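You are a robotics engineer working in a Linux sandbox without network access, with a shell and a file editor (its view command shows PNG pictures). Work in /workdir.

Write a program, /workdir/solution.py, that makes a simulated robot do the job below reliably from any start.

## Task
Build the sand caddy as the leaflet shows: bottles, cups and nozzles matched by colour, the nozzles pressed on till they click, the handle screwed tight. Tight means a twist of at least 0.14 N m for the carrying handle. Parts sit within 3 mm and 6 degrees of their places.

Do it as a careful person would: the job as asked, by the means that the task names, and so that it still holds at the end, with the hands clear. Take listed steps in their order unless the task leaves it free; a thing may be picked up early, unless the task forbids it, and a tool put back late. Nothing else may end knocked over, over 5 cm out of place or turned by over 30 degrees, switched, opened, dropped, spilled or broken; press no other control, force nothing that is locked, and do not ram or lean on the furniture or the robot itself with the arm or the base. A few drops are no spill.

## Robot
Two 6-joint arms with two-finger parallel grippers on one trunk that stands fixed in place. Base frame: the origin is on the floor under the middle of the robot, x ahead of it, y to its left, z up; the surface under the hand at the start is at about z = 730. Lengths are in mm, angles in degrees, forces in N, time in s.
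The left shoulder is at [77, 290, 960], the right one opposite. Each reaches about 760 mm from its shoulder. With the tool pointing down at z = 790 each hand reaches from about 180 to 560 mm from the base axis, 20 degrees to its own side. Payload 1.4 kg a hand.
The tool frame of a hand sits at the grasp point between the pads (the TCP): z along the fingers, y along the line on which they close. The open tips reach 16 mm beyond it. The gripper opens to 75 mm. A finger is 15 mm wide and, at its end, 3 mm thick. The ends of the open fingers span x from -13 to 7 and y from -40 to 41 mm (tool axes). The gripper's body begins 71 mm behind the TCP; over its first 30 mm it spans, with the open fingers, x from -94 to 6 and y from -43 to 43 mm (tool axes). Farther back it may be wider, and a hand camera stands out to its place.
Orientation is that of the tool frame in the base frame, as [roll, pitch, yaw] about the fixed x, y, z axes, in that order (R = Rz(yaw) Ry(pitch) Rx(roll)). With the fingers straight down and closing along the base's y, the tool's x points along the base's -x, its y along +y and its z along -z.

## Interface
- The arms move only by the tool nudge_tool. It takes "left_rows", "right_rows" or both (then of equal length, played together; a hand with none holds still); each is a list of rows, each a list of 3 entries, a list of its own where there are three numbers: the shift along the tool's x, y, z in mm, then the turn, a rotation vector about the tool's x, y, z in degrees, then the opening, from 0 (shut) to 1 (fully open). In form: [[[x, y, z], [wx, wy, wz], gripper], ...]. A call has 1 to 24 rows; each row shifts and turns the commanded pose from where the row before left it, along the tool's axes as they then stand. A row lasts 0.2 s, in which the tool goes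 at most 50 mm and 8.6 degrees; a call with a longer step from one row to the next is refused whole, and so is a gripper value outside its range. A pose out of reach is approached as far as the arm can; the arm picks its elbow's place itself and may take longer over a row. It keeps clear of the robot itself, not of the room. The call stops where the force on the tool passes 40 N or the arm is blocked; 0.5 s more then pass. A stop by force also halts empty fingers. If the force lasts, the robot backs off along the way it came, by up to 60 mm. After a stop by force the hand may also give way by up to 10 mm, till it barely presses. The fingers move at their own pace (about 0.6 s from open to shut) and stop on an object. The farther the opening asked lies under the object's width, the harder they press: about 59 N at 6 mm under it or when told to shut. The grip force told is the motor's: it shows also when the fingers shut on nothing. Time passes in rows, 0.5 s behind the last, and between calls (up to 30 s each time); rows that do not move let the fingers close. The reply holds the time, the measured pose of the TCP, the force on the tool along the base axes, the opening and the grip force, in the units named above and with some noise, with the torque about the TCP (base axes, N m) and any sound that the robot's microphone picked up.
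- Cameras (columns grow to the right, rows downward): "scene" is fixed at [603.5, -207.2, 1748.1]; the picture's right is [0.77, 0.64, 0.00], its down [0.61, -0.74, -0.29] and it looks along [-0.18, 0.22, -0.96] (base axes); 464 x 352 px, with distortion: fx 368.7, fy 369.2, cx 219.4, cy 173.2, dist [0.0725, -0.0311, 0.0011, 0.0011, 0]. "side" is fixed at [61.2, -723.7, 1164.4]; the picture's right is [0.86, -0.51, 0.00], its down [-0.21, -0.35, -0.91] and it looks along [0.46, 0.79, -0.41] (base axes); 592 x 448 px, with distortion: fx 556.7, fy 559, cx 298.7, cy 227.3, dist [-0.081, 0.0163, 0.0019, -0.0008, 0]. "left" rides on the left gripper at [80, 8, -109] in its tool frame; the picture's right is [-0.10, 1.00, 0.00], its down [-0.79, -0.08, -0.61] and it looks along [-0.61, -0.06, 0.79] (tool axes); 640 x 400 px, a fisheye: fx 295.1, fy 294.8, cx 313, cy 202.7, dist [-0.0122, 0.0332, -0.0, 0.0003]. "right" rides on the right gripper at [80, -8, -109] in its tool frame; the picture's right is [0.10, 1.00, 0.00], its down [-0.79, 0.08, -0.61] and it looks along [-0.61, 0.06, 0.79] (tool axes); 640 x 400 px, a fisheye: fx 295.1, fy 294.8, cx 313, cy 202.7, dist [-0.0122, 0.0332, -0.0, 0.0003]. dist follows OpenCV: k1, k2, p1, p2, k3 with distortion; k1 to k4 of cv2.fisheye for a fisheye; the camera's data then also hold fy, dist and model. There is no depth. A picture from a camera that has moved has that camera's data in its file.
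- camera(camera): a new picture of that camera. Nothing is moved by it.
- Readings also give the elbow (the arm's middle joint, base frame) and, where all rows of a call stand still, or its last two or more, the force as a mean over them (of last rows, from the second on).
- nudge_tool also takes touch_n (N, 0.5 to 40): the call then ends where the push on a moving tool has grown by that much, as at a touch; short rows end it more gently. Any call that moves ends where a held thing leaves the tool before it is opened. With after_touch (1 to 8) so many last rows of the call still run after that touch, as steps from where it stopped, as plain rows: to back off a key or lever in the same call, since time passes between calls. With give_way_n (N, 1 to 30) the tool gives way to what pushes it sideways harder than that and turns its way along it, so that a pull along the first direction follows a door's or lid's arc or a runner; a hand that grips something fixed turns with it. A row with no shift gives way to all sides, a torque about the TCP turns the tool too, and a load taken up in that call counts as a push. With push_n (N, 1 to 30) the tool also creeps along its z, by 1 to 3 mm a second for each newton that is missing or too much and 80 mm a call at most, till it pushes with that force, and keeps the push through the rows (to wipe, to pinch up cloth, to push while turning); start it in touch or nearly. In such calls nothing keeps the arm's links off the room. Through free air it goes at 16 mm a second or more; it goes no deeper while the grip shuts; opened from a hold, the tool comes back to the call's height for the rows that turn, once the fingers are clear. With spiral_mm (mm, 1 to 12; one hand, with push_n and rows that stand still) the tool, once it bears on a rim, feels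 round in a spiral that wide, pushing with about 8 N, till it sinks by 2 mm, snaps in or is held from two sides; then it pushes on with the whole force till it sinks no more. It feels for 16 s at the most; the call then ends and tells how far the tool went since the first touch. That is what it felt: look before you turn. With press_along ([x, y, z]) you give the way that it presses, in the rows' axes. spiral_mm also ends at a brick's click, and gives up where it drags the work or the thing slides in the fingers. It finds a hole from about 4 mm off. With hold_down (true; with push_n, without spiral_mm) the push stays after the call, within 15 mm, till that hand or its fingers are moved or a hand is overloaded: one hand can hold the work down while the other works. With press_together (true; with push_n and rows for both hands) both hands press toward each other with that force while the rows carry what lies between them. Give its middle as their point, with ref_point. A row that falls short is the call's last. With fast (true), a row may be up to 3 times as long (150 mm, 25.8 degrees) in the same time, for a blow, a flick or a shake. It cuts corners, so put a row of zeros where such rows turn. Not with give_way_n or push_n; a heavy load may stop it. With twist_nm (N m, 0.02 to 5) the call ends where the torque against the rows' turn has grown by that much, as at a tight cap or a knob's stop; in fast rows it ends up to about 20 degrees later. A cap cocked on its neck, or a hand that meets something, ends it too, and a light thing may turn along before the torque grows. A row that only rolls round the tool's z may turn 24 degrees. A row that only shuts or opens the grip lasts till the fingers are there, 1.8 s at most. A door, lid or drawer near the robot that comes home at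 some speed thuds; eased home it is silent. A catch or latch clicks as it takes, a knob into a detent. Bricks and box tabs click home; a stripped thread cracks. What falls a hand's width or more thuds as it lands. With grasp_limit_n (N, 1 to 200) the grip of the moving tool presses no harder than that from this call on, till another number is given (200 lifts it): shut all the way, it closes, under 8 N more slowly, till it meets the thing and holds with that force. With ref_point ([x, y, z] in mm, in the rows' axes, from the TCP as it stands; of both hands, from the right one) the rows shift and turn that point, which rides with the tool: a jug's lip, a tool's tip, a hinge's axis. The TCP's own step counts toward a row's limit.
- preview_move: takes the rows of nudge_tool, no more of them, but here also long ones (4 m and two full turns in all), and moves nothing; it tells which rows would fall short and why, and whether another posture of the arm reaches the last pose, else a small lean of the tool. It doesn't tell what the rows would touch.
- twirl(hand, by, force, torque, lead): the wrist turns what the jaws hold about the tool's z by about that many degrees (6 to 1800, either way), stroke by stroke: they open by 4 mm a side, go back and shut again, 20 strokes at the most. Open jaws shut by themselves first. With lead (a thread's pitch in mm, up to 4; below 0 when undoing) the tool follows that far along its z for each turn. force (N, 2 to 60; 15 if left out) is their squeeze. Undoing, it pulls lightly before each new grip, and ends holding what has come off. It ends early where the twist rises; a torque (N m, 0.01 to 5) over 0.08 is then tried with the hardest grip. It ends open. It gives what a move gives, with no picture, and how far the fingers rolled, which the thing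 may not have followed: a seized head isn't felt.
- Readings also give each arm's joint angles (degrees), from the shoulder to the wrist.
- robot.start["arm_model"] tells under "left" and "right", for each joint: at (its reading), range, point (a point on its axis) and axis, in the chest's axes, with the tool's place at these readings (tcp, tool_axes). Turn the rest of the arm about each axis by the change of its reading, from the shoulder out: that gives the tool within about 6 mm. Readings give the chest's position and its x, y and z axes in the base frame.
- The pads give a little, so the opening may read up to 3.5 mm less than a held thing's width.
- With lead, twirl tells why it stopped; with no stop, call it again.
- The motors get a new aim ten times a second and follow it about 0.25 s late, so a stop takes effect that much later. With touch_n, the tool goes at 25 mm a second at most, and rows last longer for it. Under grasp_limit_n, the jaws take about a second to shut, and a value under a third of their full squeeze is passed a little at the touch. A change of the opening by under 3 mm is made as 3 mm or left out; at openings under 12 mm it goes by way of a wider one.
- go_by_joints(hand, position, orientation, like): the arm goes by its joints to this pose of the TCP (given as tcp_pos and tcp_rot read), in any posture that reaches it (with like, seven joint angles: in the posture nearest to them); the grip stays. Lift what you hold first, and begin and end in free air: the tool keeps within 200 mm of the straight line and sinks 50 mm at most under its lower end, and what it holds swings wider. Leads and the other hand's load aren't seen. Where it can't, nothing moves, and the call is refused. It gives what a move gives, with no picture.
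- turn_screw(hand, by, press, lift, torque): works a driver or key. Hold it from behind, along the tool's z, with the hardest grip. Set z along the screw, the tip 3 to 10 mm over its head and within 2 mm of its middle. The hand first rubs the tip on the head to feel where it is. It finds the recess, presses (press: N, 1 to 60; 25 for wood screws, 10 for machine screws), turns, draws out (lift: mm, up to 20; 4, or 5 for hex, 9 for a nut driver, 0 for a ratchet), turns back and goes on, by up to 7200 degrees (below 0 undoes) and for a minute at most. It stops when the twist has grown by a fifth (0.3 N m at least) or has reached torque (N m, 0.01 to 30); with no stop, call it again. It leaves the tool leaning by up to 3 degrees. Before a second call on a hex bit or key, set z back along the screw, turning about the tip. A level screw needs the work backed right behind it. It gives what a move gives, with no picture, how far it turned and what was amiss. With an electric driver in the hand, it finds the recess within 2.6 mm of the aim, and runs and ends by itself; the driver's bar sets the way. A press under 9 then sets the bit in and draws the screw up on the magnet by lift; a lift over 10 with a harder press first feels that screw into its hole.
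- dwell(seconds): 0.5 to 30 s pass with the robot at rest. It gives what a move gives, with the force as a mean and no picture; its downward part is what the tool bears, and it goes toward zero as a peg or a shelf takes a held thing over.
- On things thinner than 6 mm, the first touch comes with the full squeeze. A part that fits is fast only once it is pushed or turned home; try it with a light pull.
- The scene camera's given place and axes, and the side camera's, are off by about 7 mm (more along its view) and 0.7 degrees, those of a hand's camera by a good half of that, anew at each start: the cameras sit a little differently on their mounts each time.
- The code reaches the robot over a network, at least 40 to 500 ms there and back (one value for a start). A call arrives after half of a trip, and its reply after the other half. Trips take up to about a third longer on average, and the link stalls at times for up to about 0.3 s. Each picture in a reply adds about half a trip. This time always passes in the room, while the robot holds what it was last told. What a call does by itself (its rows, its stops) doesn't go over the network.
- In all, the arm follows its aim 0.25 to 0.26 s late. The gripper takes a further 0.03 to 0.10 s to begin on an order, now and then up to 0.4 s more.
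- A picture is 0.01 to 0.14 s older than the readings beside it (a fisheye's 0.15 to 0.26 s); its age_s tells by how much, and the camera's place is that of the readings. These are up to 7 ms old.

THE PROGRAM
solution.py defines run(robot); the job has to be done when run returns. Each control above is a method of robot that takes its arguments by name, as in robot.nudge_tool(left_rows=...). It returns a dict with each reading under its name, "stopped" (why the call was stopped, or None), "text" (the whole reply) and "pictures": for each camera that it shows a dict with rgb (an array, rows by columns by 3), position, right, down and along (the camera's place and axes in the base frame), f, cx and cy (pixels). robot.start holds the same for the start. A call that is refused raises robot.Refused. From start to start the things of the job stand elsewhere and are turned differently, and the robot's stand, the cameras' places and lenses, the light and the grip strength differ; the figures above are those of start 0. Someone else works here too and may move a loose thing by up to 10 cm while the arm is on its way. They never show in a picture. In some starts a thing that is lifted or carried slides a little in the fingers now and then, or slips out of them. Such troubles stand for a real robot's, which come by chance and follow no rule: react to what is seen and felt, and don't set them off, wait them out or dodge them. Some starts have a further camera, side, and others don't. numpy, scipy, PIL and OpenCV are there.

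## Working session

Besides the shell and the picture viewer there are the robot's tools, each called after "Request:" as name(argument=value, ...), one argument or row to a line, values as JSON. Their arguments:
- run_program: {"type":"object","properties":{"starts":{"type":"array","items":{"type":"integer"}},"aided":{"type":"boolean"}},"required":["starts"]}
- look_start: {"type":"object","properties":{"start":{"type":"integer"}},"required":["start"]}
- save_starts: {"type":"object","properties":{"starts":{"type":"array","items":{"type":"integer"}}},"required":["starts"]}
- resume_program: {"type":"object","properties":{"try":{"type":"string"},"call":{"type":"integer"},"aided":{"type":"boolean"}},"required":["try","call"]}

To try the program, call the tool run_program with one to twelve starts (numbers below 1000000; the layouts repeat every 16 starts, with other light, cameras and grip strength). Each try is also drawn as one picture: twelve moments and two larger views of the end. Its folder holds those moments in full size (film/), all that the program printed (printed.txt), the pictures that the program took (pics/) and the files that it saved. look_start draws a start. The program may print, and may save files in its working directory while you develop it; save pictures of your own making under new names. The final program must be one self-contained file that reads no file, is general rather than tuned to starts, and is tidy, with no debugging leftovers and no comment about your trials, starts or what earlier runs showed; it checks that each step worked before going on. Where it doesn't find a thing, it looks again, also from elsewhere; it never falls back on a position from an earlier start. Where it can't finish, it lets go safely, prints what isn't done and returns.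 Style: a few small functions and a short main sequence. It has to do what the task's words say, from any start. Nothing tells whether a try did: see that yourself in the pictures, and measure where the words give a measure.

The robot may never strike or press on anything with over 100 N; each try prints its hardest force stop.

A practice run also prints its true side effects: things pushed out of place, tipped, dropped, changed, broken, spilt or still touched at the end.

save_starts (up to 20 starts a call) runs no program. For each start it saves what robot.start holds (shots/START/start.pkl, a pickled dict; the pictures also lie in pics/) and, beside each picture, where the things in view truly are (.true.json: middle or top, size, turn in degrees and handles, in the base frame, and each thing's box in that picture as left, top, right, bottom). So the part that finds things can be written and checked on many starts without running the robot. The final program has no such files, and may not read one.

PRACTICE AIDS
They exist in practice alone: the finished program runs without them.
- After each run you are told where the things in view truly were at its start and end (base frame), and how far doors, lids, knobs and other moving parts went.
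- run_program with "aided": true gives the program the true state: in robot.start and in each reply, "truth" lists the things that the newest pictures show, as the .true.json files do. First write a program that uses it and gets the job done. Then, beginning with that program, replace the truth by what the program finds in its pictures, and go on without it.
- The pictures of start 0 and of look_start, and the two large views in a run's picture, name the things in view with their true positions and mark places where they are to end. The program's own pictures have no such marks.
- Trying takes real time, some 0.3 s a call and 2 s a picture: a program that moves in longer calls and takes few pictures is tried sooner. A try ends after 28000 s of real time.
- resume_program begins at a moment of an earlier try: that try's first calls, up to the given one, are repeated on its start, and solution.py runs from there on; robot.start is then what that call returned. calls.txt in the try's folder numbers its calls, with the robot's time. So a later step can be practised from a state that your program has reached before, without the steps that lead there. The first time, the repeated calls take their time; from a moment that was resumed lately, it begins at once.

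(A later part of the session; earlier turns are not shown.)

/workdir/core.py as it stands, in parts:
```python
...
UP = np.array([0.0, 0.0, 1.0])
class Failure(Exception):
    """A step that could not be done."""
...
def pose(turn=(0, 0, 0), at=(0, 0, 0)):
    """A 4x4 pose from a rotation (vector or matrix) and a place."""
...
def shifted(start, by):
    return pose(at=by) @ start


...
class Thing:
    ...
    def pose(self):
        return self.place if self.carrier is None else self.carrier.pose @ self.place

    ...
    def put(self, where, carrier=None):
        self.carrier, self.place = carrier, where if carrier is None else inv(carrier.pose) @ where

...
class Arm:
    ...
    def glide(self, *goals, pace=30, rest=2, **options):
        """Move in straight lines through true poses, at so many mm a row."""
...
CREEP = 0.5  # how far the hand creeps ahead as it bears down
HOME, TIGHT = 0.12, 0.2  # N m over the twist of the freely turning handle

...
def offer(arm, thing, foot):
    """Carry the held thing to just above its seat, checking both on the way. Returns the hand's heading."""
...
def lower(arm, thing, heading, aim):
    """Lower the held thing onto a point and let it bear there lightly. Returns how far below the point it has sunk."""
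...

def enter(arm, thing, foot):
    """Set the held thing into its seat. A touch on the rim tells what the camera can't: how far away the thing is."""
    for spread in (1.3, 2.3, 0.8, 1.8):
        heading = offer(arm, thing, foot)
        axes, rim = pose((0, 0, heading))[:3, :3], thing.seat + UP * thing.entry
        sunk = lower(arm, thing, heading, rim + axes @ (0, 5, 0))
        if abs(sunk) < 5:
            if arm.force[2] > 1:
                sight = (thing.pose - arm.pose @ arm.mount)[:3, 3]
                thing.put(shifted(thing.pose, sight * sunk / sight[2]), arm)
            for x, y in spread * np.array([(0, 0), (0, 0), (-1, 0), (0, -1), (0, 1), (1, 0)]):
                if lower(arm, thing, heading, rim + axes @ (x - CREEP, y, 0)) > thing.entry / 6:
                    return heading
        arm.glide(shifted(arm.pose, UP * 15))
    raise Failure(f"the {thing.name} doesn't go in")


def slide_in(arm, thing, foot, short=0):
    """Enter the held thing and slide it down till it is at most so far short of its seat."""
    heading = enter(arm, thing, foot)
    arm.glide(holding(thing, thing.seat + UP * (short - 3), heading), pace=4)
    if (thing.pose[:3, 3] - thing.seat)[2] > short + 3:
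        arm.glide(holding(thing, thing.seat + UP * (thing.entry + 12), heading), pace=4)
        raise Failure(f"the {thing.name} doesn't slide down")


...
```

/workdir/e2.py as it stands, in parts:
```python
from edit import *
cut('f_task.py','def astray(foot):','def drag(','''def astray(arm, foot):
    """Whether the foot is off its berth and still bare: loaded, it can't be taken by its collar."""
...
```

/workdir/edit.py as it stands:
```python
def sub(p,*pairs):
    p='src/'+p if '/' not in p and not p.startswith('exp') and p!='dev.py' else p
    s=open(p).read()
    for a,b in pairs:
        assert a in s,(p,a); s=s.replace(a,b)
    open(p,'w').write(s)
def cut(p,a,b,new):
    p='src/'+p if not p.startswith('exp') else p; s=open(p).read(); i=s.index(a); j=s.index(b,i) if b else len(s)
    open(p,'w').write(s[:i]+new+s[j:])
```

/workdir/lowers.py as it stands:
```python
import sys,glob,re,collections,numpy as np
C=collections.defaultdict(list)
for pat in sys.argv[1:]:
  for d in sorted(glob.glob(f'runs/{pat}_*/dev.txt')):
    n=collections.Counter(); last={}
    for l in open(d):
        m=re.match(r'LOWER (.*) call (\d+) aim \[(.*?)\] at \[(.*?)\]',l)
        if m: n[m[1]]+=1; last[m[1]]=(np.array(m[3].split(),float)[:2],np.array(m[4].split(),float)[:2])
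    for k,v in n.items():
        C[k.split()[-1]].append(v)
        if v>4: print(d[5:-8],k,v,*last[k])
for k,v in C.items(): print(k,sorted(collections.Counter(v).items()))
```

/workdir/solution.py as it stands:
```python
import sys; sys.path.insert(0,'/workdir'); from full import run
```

```bash
cd /workdir && grep -E "^LOWER green bottle|^GRIP green b" runs/053_start7043/dev.txt | cut -c1-150; echo; grep -E "^LOWER handle" runs/053_start7037/dev.txt | cut -c1-150; echo;  grep -E "^LOWER handle" runs/053_start7041/dev.txt | cut -c1-150; echo; grep -E "^LOWER yellow noz" runs/053_start7037/dev.txt | cut -c1-150; python3 lowers.py 046 050 051 | tail -22 | cut -c1-150
```

```text
GRIP green bottle call 178 left est (array([551.35, 344.2 , 771.55]), 0) true ([558.0, 329.0, 772.0], -89.0, 0, [734.0, 811.0])
LOWER green bottle call 197 aim [-0.   5.  17.4] at [ 0.16  6.2  17.91] sunk -1.44 lean 0.2 F [-0.9  0.   6.2]
LOWER green bottle call 203 aim [-0.5  0.  17.4] at [-2.36 -0.16 16.07] sunk 1.00 lean 0.1 F [0.2 0.1 2.2]
LOWER green bottle call 209 aim [-0.5  0.  17.4] at [-3.31 -0.76 16.2 ] sunk 0.51 lean 0.2 F [-0.9  0.   4.6]
LOWER green bottle call 213 aim [-1.8 -0.  17.4] at [-1.11 -0.21 15.21] sunk 2.15 lean 0.4 F [ 0.4 -1.5  0.3]
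LOWER green bottle call 220 aim [-0.5 -1.3 17.4] at [-1.33 -2.64 15.44] sunk 1.57 lean 0.3 F [0.2 0.8 2.6]
LOWER green bottle call 225 aim [-0.5  1.3 17.4] at [-2.07  2.29 16.39] sunk 0.28 lean 0.3 F [0.8 0.1 4.9]
LOWER green bottle call 232 aim [ 0.8  0.  17.4] at [-2.4  -0.44 16.  ] sunk 1.13 lean 0.3 F [-0.2  0.1  1.8]
LOWER green bottle call 243 aim [-0.   5.  17.4] at [-2.46  4.9  17.86] sunk -1.93 lean 0.4 F [-0.1 -0.2  9.8]
LOWER green bottle call 250 aim [-0.5  0.  17.4] at [-0.75 -0.43 14.56] sunk 2.50 lean 0.1 F [-0.8 -1.1  2.3]
LOWER green bottle call 254 aim [-0.5  0.  17.4] at [-0.24  0.92 14.53] sunk 2.45 lean 0.3 F [ 0.6 -1.4  2.8]
LOWER green bottle call 261 aim [-2.8 -0.  17.4] at [-6.19  0.26 16.17] sunk 0.66 lean 0.3 F [ 0.  -0.1  3.8]
LOWER green bottle call 268 aim [-0.5 -2.3 17.4] at [-4.3  -1.81 16.06] sunk 0.85 lean 0.5 F [-0.6  0.4  3.3]
LOWER green bottle call 274 aim [-0.5  2.3 17.4] at [-4.53  2.38 16.31] sunk 0.62 lean 0.5 F [ 0.3 -0.3  3.1]
LOWER green bottle call 278 aim [ 1.8  0.  17.4] at [-0.62 -1.84  9.46] sunk 7.95 lean 0.5 F [ 0.9 -0.6 -0.1]

LOWER handle call 509 aim [-0.  5. 14.] at [-0.84  5.69 12.03] sunk 0.96 lean 0.4 F [1.2 0.3 6.7]
LOWER handle call 516 aim [-0.5 -0.  14. ] at [ 0.29 -0.53 13.03] sunk 0.04 lean 0.0 F [0.2 0.6 6.2]
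LOWER handle call 523 aim [-0.5 -0.  14. ] at [ 0.02  0.14 13.06] sunk 0.16 lean 0.1 F [0.7 0.4 5.2]
LOWER handle call 527 aim [-1.8 -0.  14. ] at [ 0.11 -0.4  13.11] sunk 0.11 lean 0.3 F [0.5 0.7 5.2]
LOWER handle call 533 aim [-0.5 -1.3 14. ] at [ 0.47 -2.18 12.92] sunk 0.26 lean 0.3 F [0.7 0.3 5.5]
LOWER handle call 540 aim [-0.5  1.3 14. ] at [-1.14  0.86 13.12] sunk 0.35 lean 0.1 F [-0.7 -0.2  3.5]
LOWER handle call 545 aim [ 0.8  0.  14. ] at [-1.48 -1.04 12.97] sunk 0.29 lean 0.3 F [-0.3  0.2  4.9]
LOWER handle call 557 aim [ 0.  5. 14.] at [-0.88  4.6  12.16] sunk 1.16 lean 0.2 F [-0.5  0.4  4.5]
LOWER handle call 564 aim [-0.5 -0.  14. ] at [-1.77  0.95 13.09] sunk -0.29 lean 0.1 F [2.4 0.7 8. ]
LOWER handle call 571 aim [-0.5 -0.  14. ] at [-0.34 -0.09  5.92] sunk 8.02 lean 0.0 F [0.4 1.5 0.4]

LOWER handle call 491 aim [-0.  5. 14.] at [-3.61  5.82 11.75] sunk 1.81 lean 0.7 F [0.  0.7 2.9]
LOWER handle call 498 aim [-0.5 -0.  14. ] at [-2.36  1.03 13.23] sunk 0.06 lean 0.2 F [0.  0.2 4.7]
LOWER handle call 505 aim [-0.5 -0.  14. ] at [-1.35 -0.14 13.46] sunk -0.36 lean 0.1 F [0.8 1.  6. ]
LOWER handle call 512 aim [-1.8 -0.  14. ] at [-2.05  0.24 13.15] sunk -0.24 lean 0.0 F [0.3 0.5 7.3]
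LOWER handle call 517 aim [-0.5 -1.3 14. ] at [ 1.28 -1.24 13.48] sunk 0.07 lean 0.4 F [-0.7  0.6  3. ]
LOWER handle call 522 aim [-0.5  1.3 14. ] at [ 1.42  1.78 13.33] sunk -0.19 lean 0.3 F [ 0.8 -0.5  5.7]
LOWER handle call 526 aim [ 0.8 -0.  14. ] at [ 1.91 -0.37 13.34] sunk -0.44 lean 0.1 F [0.9 0.2 7.3]
LOWER handle call 541 aim [ 0.  5. 14.] at [-0.99  5.2  11.83] sunk 1.63 lean 0.0 F [-0.1  0.4  3.6]
LOWER handle call 548 aim [-0.5  0.  14. ] at [-1.76 -0.34 13.14] sunk 0.04 lean 0.1 F [ 0.  -0.4  5.5]
LOWER handle call 552 aim [-0.5  0.  14. ] at [-0.28 -0.31  9.44] sunk 4.50 lean 0.2 F [0.9 1.4 0.4]

LOWER yellow nozzle call 405 aim [0.  5.  8.8] at [-0.06  4.75  7.55] sunk 0.34 lean 0.3 F [-0.5 -1.2  6.1]
LOWER yellow nozzle call 412 aim [-0.5  0.   8.8] at [ 0.52 -1.3   8.01] sunk -0.20 lean 0.3 F [-0.2 -0.9  6.6]
LOWER yellow nozzle call 417 aim [-0.5  0.   8.8] at [-2.47  0.47  8.11] sunk 0.00 lean 0.3 F [-0.3  0.3  4.6]
LOWER yellow nozzle call 422 aim [-1.8  0.   8.8] at [-2.47  0.59  6.83] sunk 1.43 lean 0.2 F [0.  1.  3.6]
LOWER yellow nozzle call 426 aim [-0.5 -1.3  8.8] at [-2.84 -1.52  8.1 ] sunk 0.16 lean 0.4 F [0.  0.4 3.6]
LOWER yellow nozzle call 431 aim [-0.5  1.3  8.8] at [-2.34  2.12  8.23] sunk -0.31 lean 0.2 F [-0.3  0.1  5.9]
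LOWER yellow nozzle call 435 aim [0.8 0.  8.8] at [ 0.92 -0.68  8.06] sunk -0.16 lean 0.2 F [-0.6 -0.4  6. ]
LOWER yellow nozzle call 446 aim [-0.   5.   8.8] at [0.22 4.93 7.43] sunk 0.31 lean 0.2 F [ 0.7 -1.3  7.1]
LOWER yellow nozzle call 452 aim [-0.5  0.   8.8] at [-1.14 -0.67  5.86] sunk 2.28 lean 0.1 F [1.7 0.  4.4]
050_start113 handle 9 [-0.5 -0. ] [-0.7   0.62]
050_start116 handle 7 [ 0.8 -0. ] [-0.76  0.46]
050_start7012 red nozzle 7 [ 0.8 -0. ] [-0.03 -0.33]
050_start7012 handle 16 [-0.5  0. ] [-1.64 -0.08]
050_start7013 handle 10 [-0.5  0. ] [-0.5  -0.17]
050_start7015 blue bottle 5 [-0.5 -0. ] [-1.31 -0.24]
050_start7018 green bottle 7 [0.8 0. ] [-0.35 -0.58]
050_start7020 handle 5 [-0.5 -1.3] [-0.78 -0.01]
051_start7011 green bottle 5 [-0.5 -1.3] [-0.85 -0.72]
051_start7011 yellow nozzle 6 [-0.5  1.3] [-1.69  0.64]
051_start7021 green nozzle 5 [-0.5 -1.3] [-0.09 -1.47]
051_start7021 yellow nozzle 7 [0.8 0. ] [-1.27 -1.15]
051_start7024 purple bottle 5 [-0.5 -1.3] [-1.01 -0.4 ]
051_start7028 handle 9 [-0.5 -0. ] [-0.78  0.48]
051_start7029 handle 10 [-0.5 -0. ] [0.19 0.31]
051_start7031 yellow nozzle 6 [-0.5  1.3] [-0.46  0.85]
051_start7031 red nozzle 6 [-0.5  1.3] [-0.29  1.22]
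bottle [(2, 88), (3, 19), (4, 4), (5, 3), (7, 1)]
nozzle [(2, 73), (3, 30), (4, 6), (5, 1), (6, 3), (7, 2)]
handle [(2, 10), (3, 5), (4, 1), (5, 1), (7, 1), (9, 2), (10, 2), (16, 1)]
```

```bash
cd /workdir && python3 - <<'EOF'
from edit import *
cut('f_task.py','def enter(','def slide_in(','''def sound_rim(arm, thing, heading, rim):
    """Touch a rim with the held thing. That tells what the camera can't, how far away the thing is: returns by how much more."""
    for depth in (0, 3):
        sunk = depth + lower(arm, thing, heading, rim - UP * depth)
        if arm.force[2] > 1:
            return sunk
    return 0


def enter(arm, thing, foot):
    """Set the held thing into its seat, trying round about where it seems to be. Returns the hand's heading."""
    for spread in (1.3, 2.3, 0.8, 1.8):
        heading = offer(arm, thing, foot)
        axes, rim = pose((0, 0, heading))[:3, :3], thing.seat + UP * thing.entry
        sunk = sound_rim(arm, thing, heading, rim + axes @ (0, 5, 0))
        if -5 < sunk < 7:
            sight = (thing.pose - arm.pose @ arm.mount)[:3, 3]
            thing.put(shifted(thing.pose, sight * sunk / sight[2]), arm)
            for x, y in spread * np.array([(0, 0), (0, 0), (-1, 0), (0, -1), (0, 1), (1, 0)]):
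                if lower(arm, thing, heading, rim + axes @ (x - CREEP, y, 0)) > thing.entry / 6:
                    return heading
        arm.glide(shifted(arm.pose, UP * 15))
    raise Failure(f"the {thing.name} doesn't go in")


''')
sub('f_task.py',('HOME, TIGHT = 0.12, 0.2 ','HOME, TIGHT = 0.12, 0.18 '),
('"""Touch a rim with the held thing. That tells what the camera can\'t, how far away the thing is: returns by how much more."""',
 '"""How much lower than expected the held thing touches a rim. That tells what the camera can\'t: how far away it is."""'))
EOF
python3 build.py && awk 'length>140' core.py; cat src/a_geometry.py
```

```text
"""Build the sand caddy: bottles into their cups, nozzles onto the bottles, the handle onto the stud.

Every part is a turned shape whose outline is fitted to the hand cameras' pictures. The same fits
calibrate the arms, whose true poses differ from their readings. Lengths are in mm, angles in degrees.
"""
from contextlib import suppress

import cv2
import numpy as np
from numpy.linalg import inv, norm
from scipy.ndimage import gaussian_filter1d
from scipy.spatial.transform import Rotation

COLOURS = ["red", "yellow", "green", "blue", "purple"]  # the cups, anticlockwise
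TABLE = 730.0
CUP_RING, CUP_FLOOR, CUP_RIM = 56.0, 14.0, 31.4
STUD_TOP, COLLAR_TOP, COLLAR_WIDTH, THREAD = 34.0, 20.0, 22.0, 4.0
SHOULDER, BOTTLE_TOP, HANDLE_TOP = 68.2, 77.0, 157.0
UP = np.array([0.0, 0.0, 1.0])


class Failure(Exception):
    """A step that could not be done."""


# ---------------------------------------------------------------- rigid motions

def pose(turn=(0, 0, 0), at=(0, 0, 0)):
    """A 4x4 pose from a rotation (vector or matrix) and a place."""
    turn = np.asarray(turn, float)
    result = np.eye(4)
    result[:3, :3] = turn if turn.ndim == 2 else cv2.Rodrigues(np.radians(turn))[0]
    result[:3, 3] = at
    return result


def step(change):
    """The pose of a shift and a rotation vector, given as six numbers."""
    return pose(change[3:], change[:3])


def change(motion):
    """The six numbers of a pose: the reverse of step."""
    return np.r_[motion[:3, 3], Rotation.from_matrix(motion[:3, :3]).as_rotvec(degrees=True)]


def apply(motion, points):
    return np.asarray(points, float) @ motion[:3, :3].T + motion[:3, 3]


def shifted(start, by):
    return pose(at=by) @ start


def between(start, goal, part):
    return start @ step(change(inv(start) @ goal) * part)


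def lean_of(upright):
    """How far a pose's z axis is from the vertical."""
    return np.degrees(np.arccos(np.clip(upright[2, 2], -1, 1)))


def pointing(heading, tilt, at=(0, 0, 0)):
    """A tool pose whose fingers point down, tilted forward along the heading."""
    return pose((0, 0, heading), at) @ pose((0, 180 - tilt, 0))


def heading_of(tool):
    return np.degrees(np.arctan2(-tool[0, 1], tool[1, 1]))


def block(low, high, spacing=16):
    """A grid of points that fills a box."""
    axes = [np.linspace(a, b, int((b - a) / spacing) + 2) for a, b in zip(low, high)]
    return np.stack(np.meshgrid(*axes), -1).reshape(-1, 3)


# ---------------------------------------------------------------- the parts

class Lathe:
    """A turned surface, from profile points (radius, height, paint of the face that starts there)."""

    def __init__(self, *profile):
        self.points = np.array([point[:2] for point in profile], float)
        self.paints = np.array([point[2] for point in profile[:-1]], "U12")
        self.start, self.run = self.points[:-1], np.diff(self.points, axis=0)
        self.run[self.run[:, 1] == 0, 1] = 0.01
        self.middle = UP * (self.points[:, 1].min() + self.points[:, 1].max()) / 2
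        self.reach = norm(self.points - self.middle[1:], axis=1).max()

    def hit(self, eye, rays):
        """For each ray, the distance (in ray lengths) to the surface and the paint there."""
        slope = np.where(np.abs(rays[:, 2:]) < 1e-6, 1e-6, rays[:, 2:])
        near, span = (self.start[:, 1] - eye[2]) / slope, self.run[:, 1] / slope
        p, q = eye[:2] + near[..., None] * rays[:, None, :2], span[..., None] * rays[:, None, :2]
        a = (q * q).sum(2) - self.run[:, 0] ** 2
        b = (p * q).sum(2) - self.start[:, 0] * self.run[:, 0]
        c = (p * p).sum(2) - self.start[:, 0] ** 2
        with np.errstate(all="ignore"):
            root = np.sqrt(b * b - a * c)
            along = np.stack([(root - b) / a, (-root - b) / a])
            depth = near + along * span
            depth = np.where((along >= 0) & (along <= 1) & (depth > 0), depth, np.inf).min(0)
        return depth.min(1), self.paints[depth.argmin(1)]

    def lines(self, eye, spacing):
        """Points and tangents on every line that may show as an edge from the eye."""
        points, tangents = [], []
        facing = np.arctan2(eye[1], eye[0])
        for radius, height in self.points[self.points[:, 0] > 0]:
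            angle = facing + np.linspace(0, 2 * np.pi, int(2 * np.pi * radius / spacing) + 4, endpoint=False)
            points.append(np.c_[radius * np.cos(angle), radius * np.sin(angle), np.full(len(angle), height)])
            tangents.append(np.c_[-np.sin(angle), np.cos(angle), 0 * angle])
        for (radius, height), (widen, rise) in zip(self.start, self.run):
            count = int(abs(rise) / spacing * norm(eye[:2]) / norm(eye - UP * height))
            cosine = (radius + widen / rise * (eye[2] - height)) / (norm(eye[:2]) + 1e-9)
            if count and abs(cosine) < 1:
                for angle in facing + np.arccos(cosine) * np.array([-1, 1]):
                    out = np.array([np.cos(angle), np.sin(angle), 0])
                    line = widen * out + rise * UP
                    points.append(radius * out + height * UP + np.outer((np.arange(count) + 0.5) / count, line))
                    tangents.append(np.tile(line / norm(line), (count, 1)))
        return np.vstack(points), np.vstack(tangents)


class Thing:
    """A part of the caddy. Its place is relative to its carrier: a hand, another part or (None) the room."""

    def __init__(self, kind, colour, surfaces, lying=None):
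        self.kind, self.surfaces, self.profile = kind, surfaces, surfaces[0][0].points
        self.colour, self.name = colour, f"{colour} {kind}" if colour in COLOURS else kind
        self.paint = f"{colour} sand" if kind == "bottle" else colour
        self.radius, self.height = self.profile.max(0)
        self.width = COLLAR_WIDTH if kind == "foot" else 2 * self.radius  # where the fingers take it
        self.lying, self.upset = lying, False  # its lean when it lies, and whether it may have fallen over
        self.carrier, self.place, self.berth = None, None, None  # a berth is a point on the table where it is worked on
        self.base, self.home, self.entry = None, None, None  # what it goes on, its place there, how deep it goes on

    @property
    def pose(self):
        return self.place if self.carrier is None else self.carrier.pose @ self.place

    @property
    def middle(self):
        return apply(self.pose, UP * self.height / 2)

    @property
    def seat(self):
        return (self.base.pose @ self.home)[:3, 3]

    @property
    def is_on(self):
        return self.base is not None and self.carrier is self.base

    def put(self, where, carrier=None):
        self.carrier, self.place = carrier, where if carrier is None else inv(carrier.pose) @ where

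    def stances(self, headings):
        """The leans and headings in which it has to be looked for."""
        return [(0, 0)] + [(self.lying, heading) for heading in headings if self.upset]

    def resting(self, point, lean=0, heading=0, floor=TABLE + 3):
        """Its pose when it touches the floor with its middle over a point, leaning along a heading."""
        turn = pose((0, 0, heading)) @ pose((0, lean, 0))
        lowest = (self.profile @ [-abs(turn[2, 0]), turn[2, 2]]).min()
        return shifted(turn, (*(point[:2] - turn[:2, 2] * self.height / 2), floor - lowest))


def cup_place(colour):
    """The middle of a cup's floor on the foot."""
    angle = np.radians(72 * COLOURS.index(colour))
    return pose(at=(CUP_RING * np.cos(angle), CUP_RING * np.sin(angle), CUP_FLOOR))


def make_foot():
    rim = CUP_RIM - CUP_FLOOR
    cups = [(Lathe((21.05, 0, c), (21.05, rim, c), (17.75, rim, c), (17.75, 0, c)), cup_place(c)) for c in COLOURS]
    disc = Lathe((85, 0, "plain"), (85, CUP_FLOOR, "plain"), (11, CUP_FLOOR, "plain"), (11, COLLAR_TOP, "plain"),
                 (4, COLLAR_TOP, "plain"), (4, STUD_TOP, "plain"), (0, STUD_TOP, ""))
    return Thing("foot", None, [(disc, pose()), *cups])


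def make_bottle(c):
    sand = f"{c} sand"
    shape = Lathe((0, 0, sand), (15.5, 0, sand), (16.4, 1, sand), (16.4, 59.6, "white"), (17, 63, "white"), (13, SHOULDER, "white"),
                  (9, SHOULDER, "white"), (9, 75, "white"), (7, BOTTLE_TOP, "white"), (0, BOTTLE_TOP, ""))
    return Thing("bottle", c, [(shape, pose())], 90)


def make_nozzle(c):
    shape = Lathe((0, 0, c), (12.3, 0, c), (12.3, 11.7, c), (11, 13.2, c), (5.95, 13.2, c), (2.1, 31, c), (0, 31, ""))
    return Thing("nozzle", c, [(shape, pose())], 90)


def make_handle():
    shape = Lathe((0, 0, "plain"), (11, 0, "plain"), (11, 14, "plain"), (10.5, 14, "wood"), (7.4, 29, "wood"), (7.4, 121, "wood"),
                  (11, 129, "wood"), (17, 133, "wood"), (17, 152, "wood"), (12, HANDLE_TOP, "wood"), (0, HANDLE_TOP, ""))
    return Thing("handle", "wood", [(shape, pose())], 87.4)


def make_parts():
    """The foot, and the parts that go on it in the leaflet's order."""
    foot, handle = make_foot(), make_handle()
    bottles, nozzles = [make_bottle(c) for c in COLOURS[::-1]], [make_nozzle(c) for c in COLOURS[::-1]]
    for bottle, nozzle in zip(bottles, nozzles):
        bottle.base, bottle.home, bottle.entry = foot, cup_place(bottle.colour), CUP_RIM - CUP_FLOOR
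        nozzle.base, nozzle.home, nozzle.entry = bottle, pose(at=UP * SHOULDER), BOTTLE_TOP - SHOULDER
    handle.base, handle.home, handle.entry = foot, pose(at=UP * COLLAR_TOP), STUD_TOP - COLLAR_TOP
    return foot, bottles, nozzles, handle
```

```bash
cd /workdir && cat src/b_vision.py
```

```text
# ---------------------------------------------------------------- pictures

# paint: its direction in the plane of log(red / green) and log(blue / green), the tolerance, the least strength
PAINTS = {"red": (0, 22, 0.3), "yellow": (-82, 11, 0.5), "green": (-140, 29, 0.25), "blue": (120, 24, 0.22),
          "purple": (62, 24, 0.25), "wood": (-57, 18, 0.25), "red sand": (-3, 22, 0.2), "yellow sand": (-79, 12, 0.3),
          "green sand": (-138, 26, 0.16), "blue sand": (107, 24, 0.13), "purple sand": (58, 20, 0.15)}
# a finger's outline in tool axes (y counts from its pad): down the outer side, round the tip, up the pad's far edge
FINGER = np.array([[8.39, 22.18, -54.76], [8.0, 8.73, -21.36], [7.75, 6.21, -14.6], [7.26, 2.62, 7.92], [7.6, 1.26, 12.3],
                   [4.9, 0, 15.02], [-5.29, 0, 15.23], [-17.5, 0, 1.72], [-32.47, 0, -22.28], [-49.64, 0, -47.31]])


def chroma(rgb):
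    logs = np.log(np.maximum(rgb, 0) + 6)
    return logs[..., 0] - logs[..., 1], logs[..., 2] - logs[..., 1]


def likeness(rgb, paint):
    """How much colours look like a paint, from 0 to 1."""
    red, blue = chroma(rgb)
    hue, tolerance, strength = PAINTS[paint]
    off = (np.degrees(np.arctan2(blue, red)) - hue + 180) % 360 - 180
    return np.clip(2 - 1.2 * np.abs(off) / tolerance, 0, 1) * np.clip(2 * np.hypot(red, blue) / strength - 1, 0, 1)


def bounds(inner, outer, paint):
    """How much the colours on the two sides of an edge look like the border of a paint, from 0 to 1."""
    inside, outside = (red + 1j * blue for red, blue in (chroma(inner), chroma(outer)))
    if paint == "finger":
        return np.clip((105 - inner.max(2)) / 25, 0, 1) * (outer.sum(2) > 1.2 * inner.sum(2))
    if paint == "wood":
        return likeness(inner, paint)
    if paint == "white":
        return np.clip(2.5 - abs(inside) / 0.07, 0, 1) * np.clip(0.5 + abs(outside) / 0.3, 0, 1)
    if paint.endswith("sand"):  # a bottle's glossy wall takes on some of the colour behind it
        hue, _, strength = PAINTS[paint]
        pure = 2.4 * strength * np.exp(1j * np.radians(hue))
        share = (inside - outside) * np.conj(pure - outside) / (abs(pure - outside) + 0.05) / abs(pure)
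        tinted = np.clip(8 * (inside / pure).real, 0, 1) * np.clip(4 - 4 * (outside / pure).real, 0, 1)
        return tinted * np.clip(5 * share.real - 0.5, 0, 1) * np.clip(3 - abs(np.angle(share, deg=True)) / 15, 0, 1)
    as_strong = np.clip(2 * abs(outside) / (abs(inside) + 1e-6) - 0.6, 0, 1)
    return likeness(inner, paint) * (1 - 0.9 * likeness(outer, paint) * as_strong)


def balanced(rgb):
    """The picture without its colour cast, judged by its grey things."""
    sample = cv2.GaussianBlur(rgb, (0, 0), 1.5)[::3, ::3].reshape(-1, 3)
    tints = np.stack(chroma(sample[(sample.max(1) > 30) & (sample.max(1) < 245)]), 1)
    cast = np.zeros(2)
    for window in (0.2, 0.14, 0.1, 0.07, 0.07):
        grey = tints[norm(tints - cast, axis=1) < window]
        cast = grey.mean(0) if len(grey) else cast
    return rgb / np.exp([cast[0], 0, cast[1]]).astype(np.float32)


class Picture:
    """A hand camera's picture. Points and rays are in the camera's frame."""

    def __init__(self, data):
        self.rgb = balanced(np.asarray(data["rgb"], np.float32))
        self.focal, self.centre = np.array([data["f"], data["fy"]]), np.array([data["cx"], data["cy"]])
        self.lens = np.array(data["dist"], float)
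        self.clear = np.zeros(self.rgb.shape[:2], np.uint8)
        cv2.circle(self.clear, tuple(int(c) for c in self.centre), int(1.12 * self.focal[0]), 1, -1)
        self.clear[:4] = self.clear[-4:] = self.clear[:, :4] = self.clear[:, -4:] = 0

    def pixels(self, points):
        out = np.maximum(norm(points[..., :2], axis=-1), 1e-9)
        angle = np.arctan2(out, points[..., 2])
        bent = angle * np.polyval([*self.lens[::-1], 1], angle * angle)
        return points[..., :2] * (bent / out)[..., None] * self.focal + self.centre

    def ray(self, pixel):
        flat = (np.asarray(pixel) - self.centre) / self.focal
        angles = np.linspace(0, 1.5, 300)
        angle = np.interp(norm(flat), angles * np.polyval([*self.lens[::-1], 1], angles ** 2), angles)
        return np.r_[flat / (norm(flat) + 1e-9) * np.sin(angle), np.cos(angle)]

    def sample(self, pixels, image=None):
        """The picture's (or another layer's) values at a grid of pixels."""
        pixels = pixels.astype(np.float32)
        return cv2.remap(self.rgb if image is None else image, pixels[..., 0], pixels[..., 1], cv2.INTER_LINEAR)

    def shows(self, pixels):
        return self.sample(pixels[None], self.clear)[0] > 0 if len(pixels) else np.zeros(0, bool)

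    def hide_gripper(self, tool, opening):
        body = [[8, y, -60] for y in (-70, -35, 0, 35, 70)] + [[30, y, -110] for y in (70, 0, -70)]
        finger = np.vstack([[8, 32, -64], FINGER, [-85, 0, -62], [8, 0, -75]]) + [0, opening / 2, 0]
        for corners in (np.array(body), finger, finger * [1, -1, 1]):
            shape = self.pixels(apply(tool, corners)).round().astype(np.int32)
            cv2.fillPoly(self.clear, [shape], 0)
            cv2.polylines(self.clear, [shape], True, 0, 5)

    def blobs(self, paint):
        """The middles and areas of the patches of a paint, largest first."""
        mask = (likeness(cv2.GaussianBlur(self.rgb, (0, 0), 1), paint) > 0.7).astype(np.uint8) & self.clear
        _, _, stats, middles = cv2.connectedComponentsWithStats(mask)
        found = sorted(zip(middles[1:], stats[1:, cv2.CC_STAT_AREA]), key=lambda blob: -blob[1])
        return [blob for blob in found if blob[1] >= 15]

    def edges(self, pixels, normals, paints, reach):
        """How far along each normal the edge of its paint lies, and how clear that edge is (0 to 1)."""
        offsets = np.arange(-round(reach) - 4, round(reach) + 4.01, 0.5)
        line = pixels[:, None] + offsets[:, None] * normals[:, None]
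        across = normals[:, None, ::-1] * [1, -1]
        colours = sum(self.sample(line + side * across) for side in (-1, 0, 1)) / 3
        vivid = colours - 0.6 * colours.mean(2, keepdims=True)
        slope = 2 * norm(gaussian_filter1d(vivid, 1.6, axis=1, order=1, mode="nearest"), axis=2)
        smooth = gaussian_filter1d(colours, 1.5, axis=1, mode="nearest")
        inner, outer = smooth[:, 4:-12], smooth[:, 13:-3]
        fitting = np.zeros(inner.shape[:2])
        for paint in set(paints):
            fitting[paints == paint] = bounds(inner[paints == paint], outer[paints == paint], paint)
        before, here, after, offsets = slope[:, 7:-9], slope[:, 8:-8], slope[:, 9:-7], offsets[8:-8]
        score = np.sqrt(here) * fitting * (here >= before) * (here > after) * (1 - 0.4 * (offsets / reach) ** 2)
        best = np.arange(len(score)), score.argmax(1)
        finer = 0.25 * (before - after)[best] / np.minimum((before - 2 * here + after)[best], -1e-6)
        found = (score[best] > 0) & (fitting[best] > 0.4) & (here[best] > 2.5)
        return np.where(found, offsets[best[1]] + finer, 0), found * np.clip(here[best] / 8, 0, 1)


def sand_colour(picture, bottle):
    """The colour of the sand in a bottle at a pose, allowing for the ground that its wall mirrors; None if hidden."""
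    eye, tints = inv(bottle)[:3, 3], []
    for radius, heights, arc in ((16.4, (53, 55, 57), 0.8), (32, (0,), 1.8)):
        angles = np.arctan2(eye[1], eye[0]) + np.linspace(-arc, arc, 11)
        pixels = picture.pixels(apply(bottle, [(radius * np.cos(a), radius * np.sin(a), z) for a in angles for z in heights]))
        if picture.shows(pixels).mean() < 0.4:
            return None
        tints.append(complex(*chroma(np.median(picture.sample(pixels[None])[0, picture.shows(pixels)], axis=0))))
    return max(COLOURS, key=lambda c: ((tints[0] - 0.4 * tints[1]) * np.exp(-1j * np.radians(PAINTS[f"{c} sand"][0]))).real)


def cast(scene, rays):
    """What rays from the camera meet in a scene {thing: pose}: its number in the scene, the paint and the depth."""
    who, paints, depths = np.full(len(rays), -1), np.full(len(rays), "", "U12"), np.full(len(rays), np.inf)
    for number, (thing, where) in enumerate(scene.items()):
        for lathe, offset in thing.surfaces:
            near = np.flatnonzero(norm(np.cross(rays, apply(where @ offset, lathe.middle)), axis=1)
                                  < lathe.reach * norm(rays, axis=1))
            if len(near):
                back = inv(where @ offset)
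                depth, paint = lathe.hit(back[:3, 3], rays[near] @ back[:3, :3].T)
                first = depth < depths[near]
                who[near[first]], paints[near[first]], depths[near[first]] = number, paint[first], depth[first]
    return who, paints, depths


def outline(picture, scene, thing):
    """The visible borders of a thing's paints: points (in its frame), their pixels' outward normals, the paints."""
    where, number = scene[thing], list(scene).index(thing)
    points, tangents = [], []
    for lathe, offset in thing.surfaces:
        if set(lathe.paints) != {"plain"}:
            on, along = lathe.lines(inv(where @ offset)[:3, 3], np.clip(norm(where[:3, 3]) / 110, 1.2, 4))
            points.append(apply(offset, on))
            tangents.append(along @ (where @ offset)[:3, :3].T)
    points, tangents = np.vstack(points), np.vstack(tangents)
    seen = apply(where, points)
    side = np.cross(seen, tangents)
    side /= norm(side, axis=1, keepdims=True) + 1e-9
    (who_a, paint_a, depth_a), (who_b, paint_b, depth_b) = cast(scene, seen - 0.03 * side), cast(scene, seen + 0.03 * side)
    own_a = (who_a == number) & (paint_a != "plain") & (np.abs(depth_a - 1) < 0.03)
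    own_b = (who_b == number) & (paint_b != "plain") & (np.abs(depth_b - 1) < 0.03)
    own_a &= ~(own_b & (paint_a == "white"))
    pixels = picture.pixels(seen)
    normals = (picture.pixels(seen + 0.1 * tangents) - pixels)[:, ::-1] * [1, -1]
    normals /= norm(normals, axis=1, keepdims=True) + 1e-12
    outward = ((picture.pixels(seen + 0.1 * side) - pixels) * normals).sum(1) * np.where(own_a, 1, -1)
    differ = paint_a.astype("U3") != paint_b.astype("U3")  # a cup and the sand of its colour look too much alike
    keep = differ & (own_a | own_b) & picture.shows(pixels)
    return points[keep], (normals * np.sign(outward)[:, None])[keep], np.where(own_a, paint_a, paint_b)[keep]


def fit(picture, borders, locate, mean, covariance, reaches):
    """Find the unknowns that lay borders on the picture's edges.

    borders(x) lists groups of (points, normals, paints); locate(x) gives each group's pose in the camera's frame.
    Returns the unknowns, their covariance and, for each group, how many points show and how many lie on an edge.
    """
    x, prior = mean.copy(), inv(covariance)
    for reach in reaches:
        groups = borders(x)
        normals, paints = np.vstack([group[1] for group in groups]), np.concatenate([group[2] for group in groups])
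        if not len(paints):
            return mean, covariance, [(0, 0)] * len(groups)

        def pixels(at):
            return picture.pixels(np.vstack([apply(where, group[0]) for where, group in zip(locate(at), groups)]))

        here = pixels(x)
        offsets, clarity = picture.edges(here, normals, paints, reach)
        slopes = np.array([((pixels(x + 0.01 * unit) - here) * normals).sum(1) / 0.01 for unit in np.eye(len(x))]).T
        move = np.zeros(len(x))
        for scale in reach * np.array([1, 0.5, 0.3, 0.3]):
            weights = clarity / (1 + ((slopes @ move - offsets) / scale) ** 2) ** 2 / (1.5 * scale) ** 2
            information = slopes.T @ (slopes * weights[:, None]) + prior
            move = np.linalg.solve(information, slopes.T @ (weights * offsets) + prior @ (mean - x))
        x = x + move
    on_edge = (clarity > 0) & (np.abs(slopes @ move - offsets) < 1.1)
    parts = np.split(on_edge, np.cumsum([len(group[0]) for group in groups])[:-1])
    return x, inv(information), [(len(part), int(part.sum())) for part in parts]


def find_mount(picture, mount, opening):
    """The camera's true pose in the tool's frame, from the fingers' outline in its picture."""
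    ends = FINGER + [0, opening / 2, 0]
    points = np.linspace(ends[:-1], ends[1:], 15)[1::2].reshape(-1, 3)
    tangents = np.tile(np.diff(ends, axis=0), (7, 1))
    points, tangents = np.vstack([points, points * [1, -1, 1]]), np.vstack([tangents, tangents * [-1, 1, -1]])

    def locate(x):
        return [inv(mount @ step(x))]

    def borders(x):
        seen, further = (picture.pixels(apply(locate(x)[0], points + part * tangents)) for part in (0, 0.01))
        normals = (further - seen)[:, ::-1] * [-1, 1]
        return [(points, normals / norm(normals, axis=1, keepdims=True), np.full(len(points), "finger"))]

    spread = np.diag(np.square([2, 2, 5, 0.3, 0.3, 0.3]))
    x, _, [(shown, matched)] = fit(picture, borders, locate, np.zeros(6), spread, (22, 16, 12, 8, 5, 3, 2, 2))
    return mount @ step(x), matched / shown
```

```bash
cd /workdir && cp core.py solution.py && cp core.py core_v7.py && python3 -m pyflakes solution.py 2>&1 | head; python3 -c "import solution" && wc -l solution.py
```

```text
python3.13: No module named pyflakes
1386 solution.py
```

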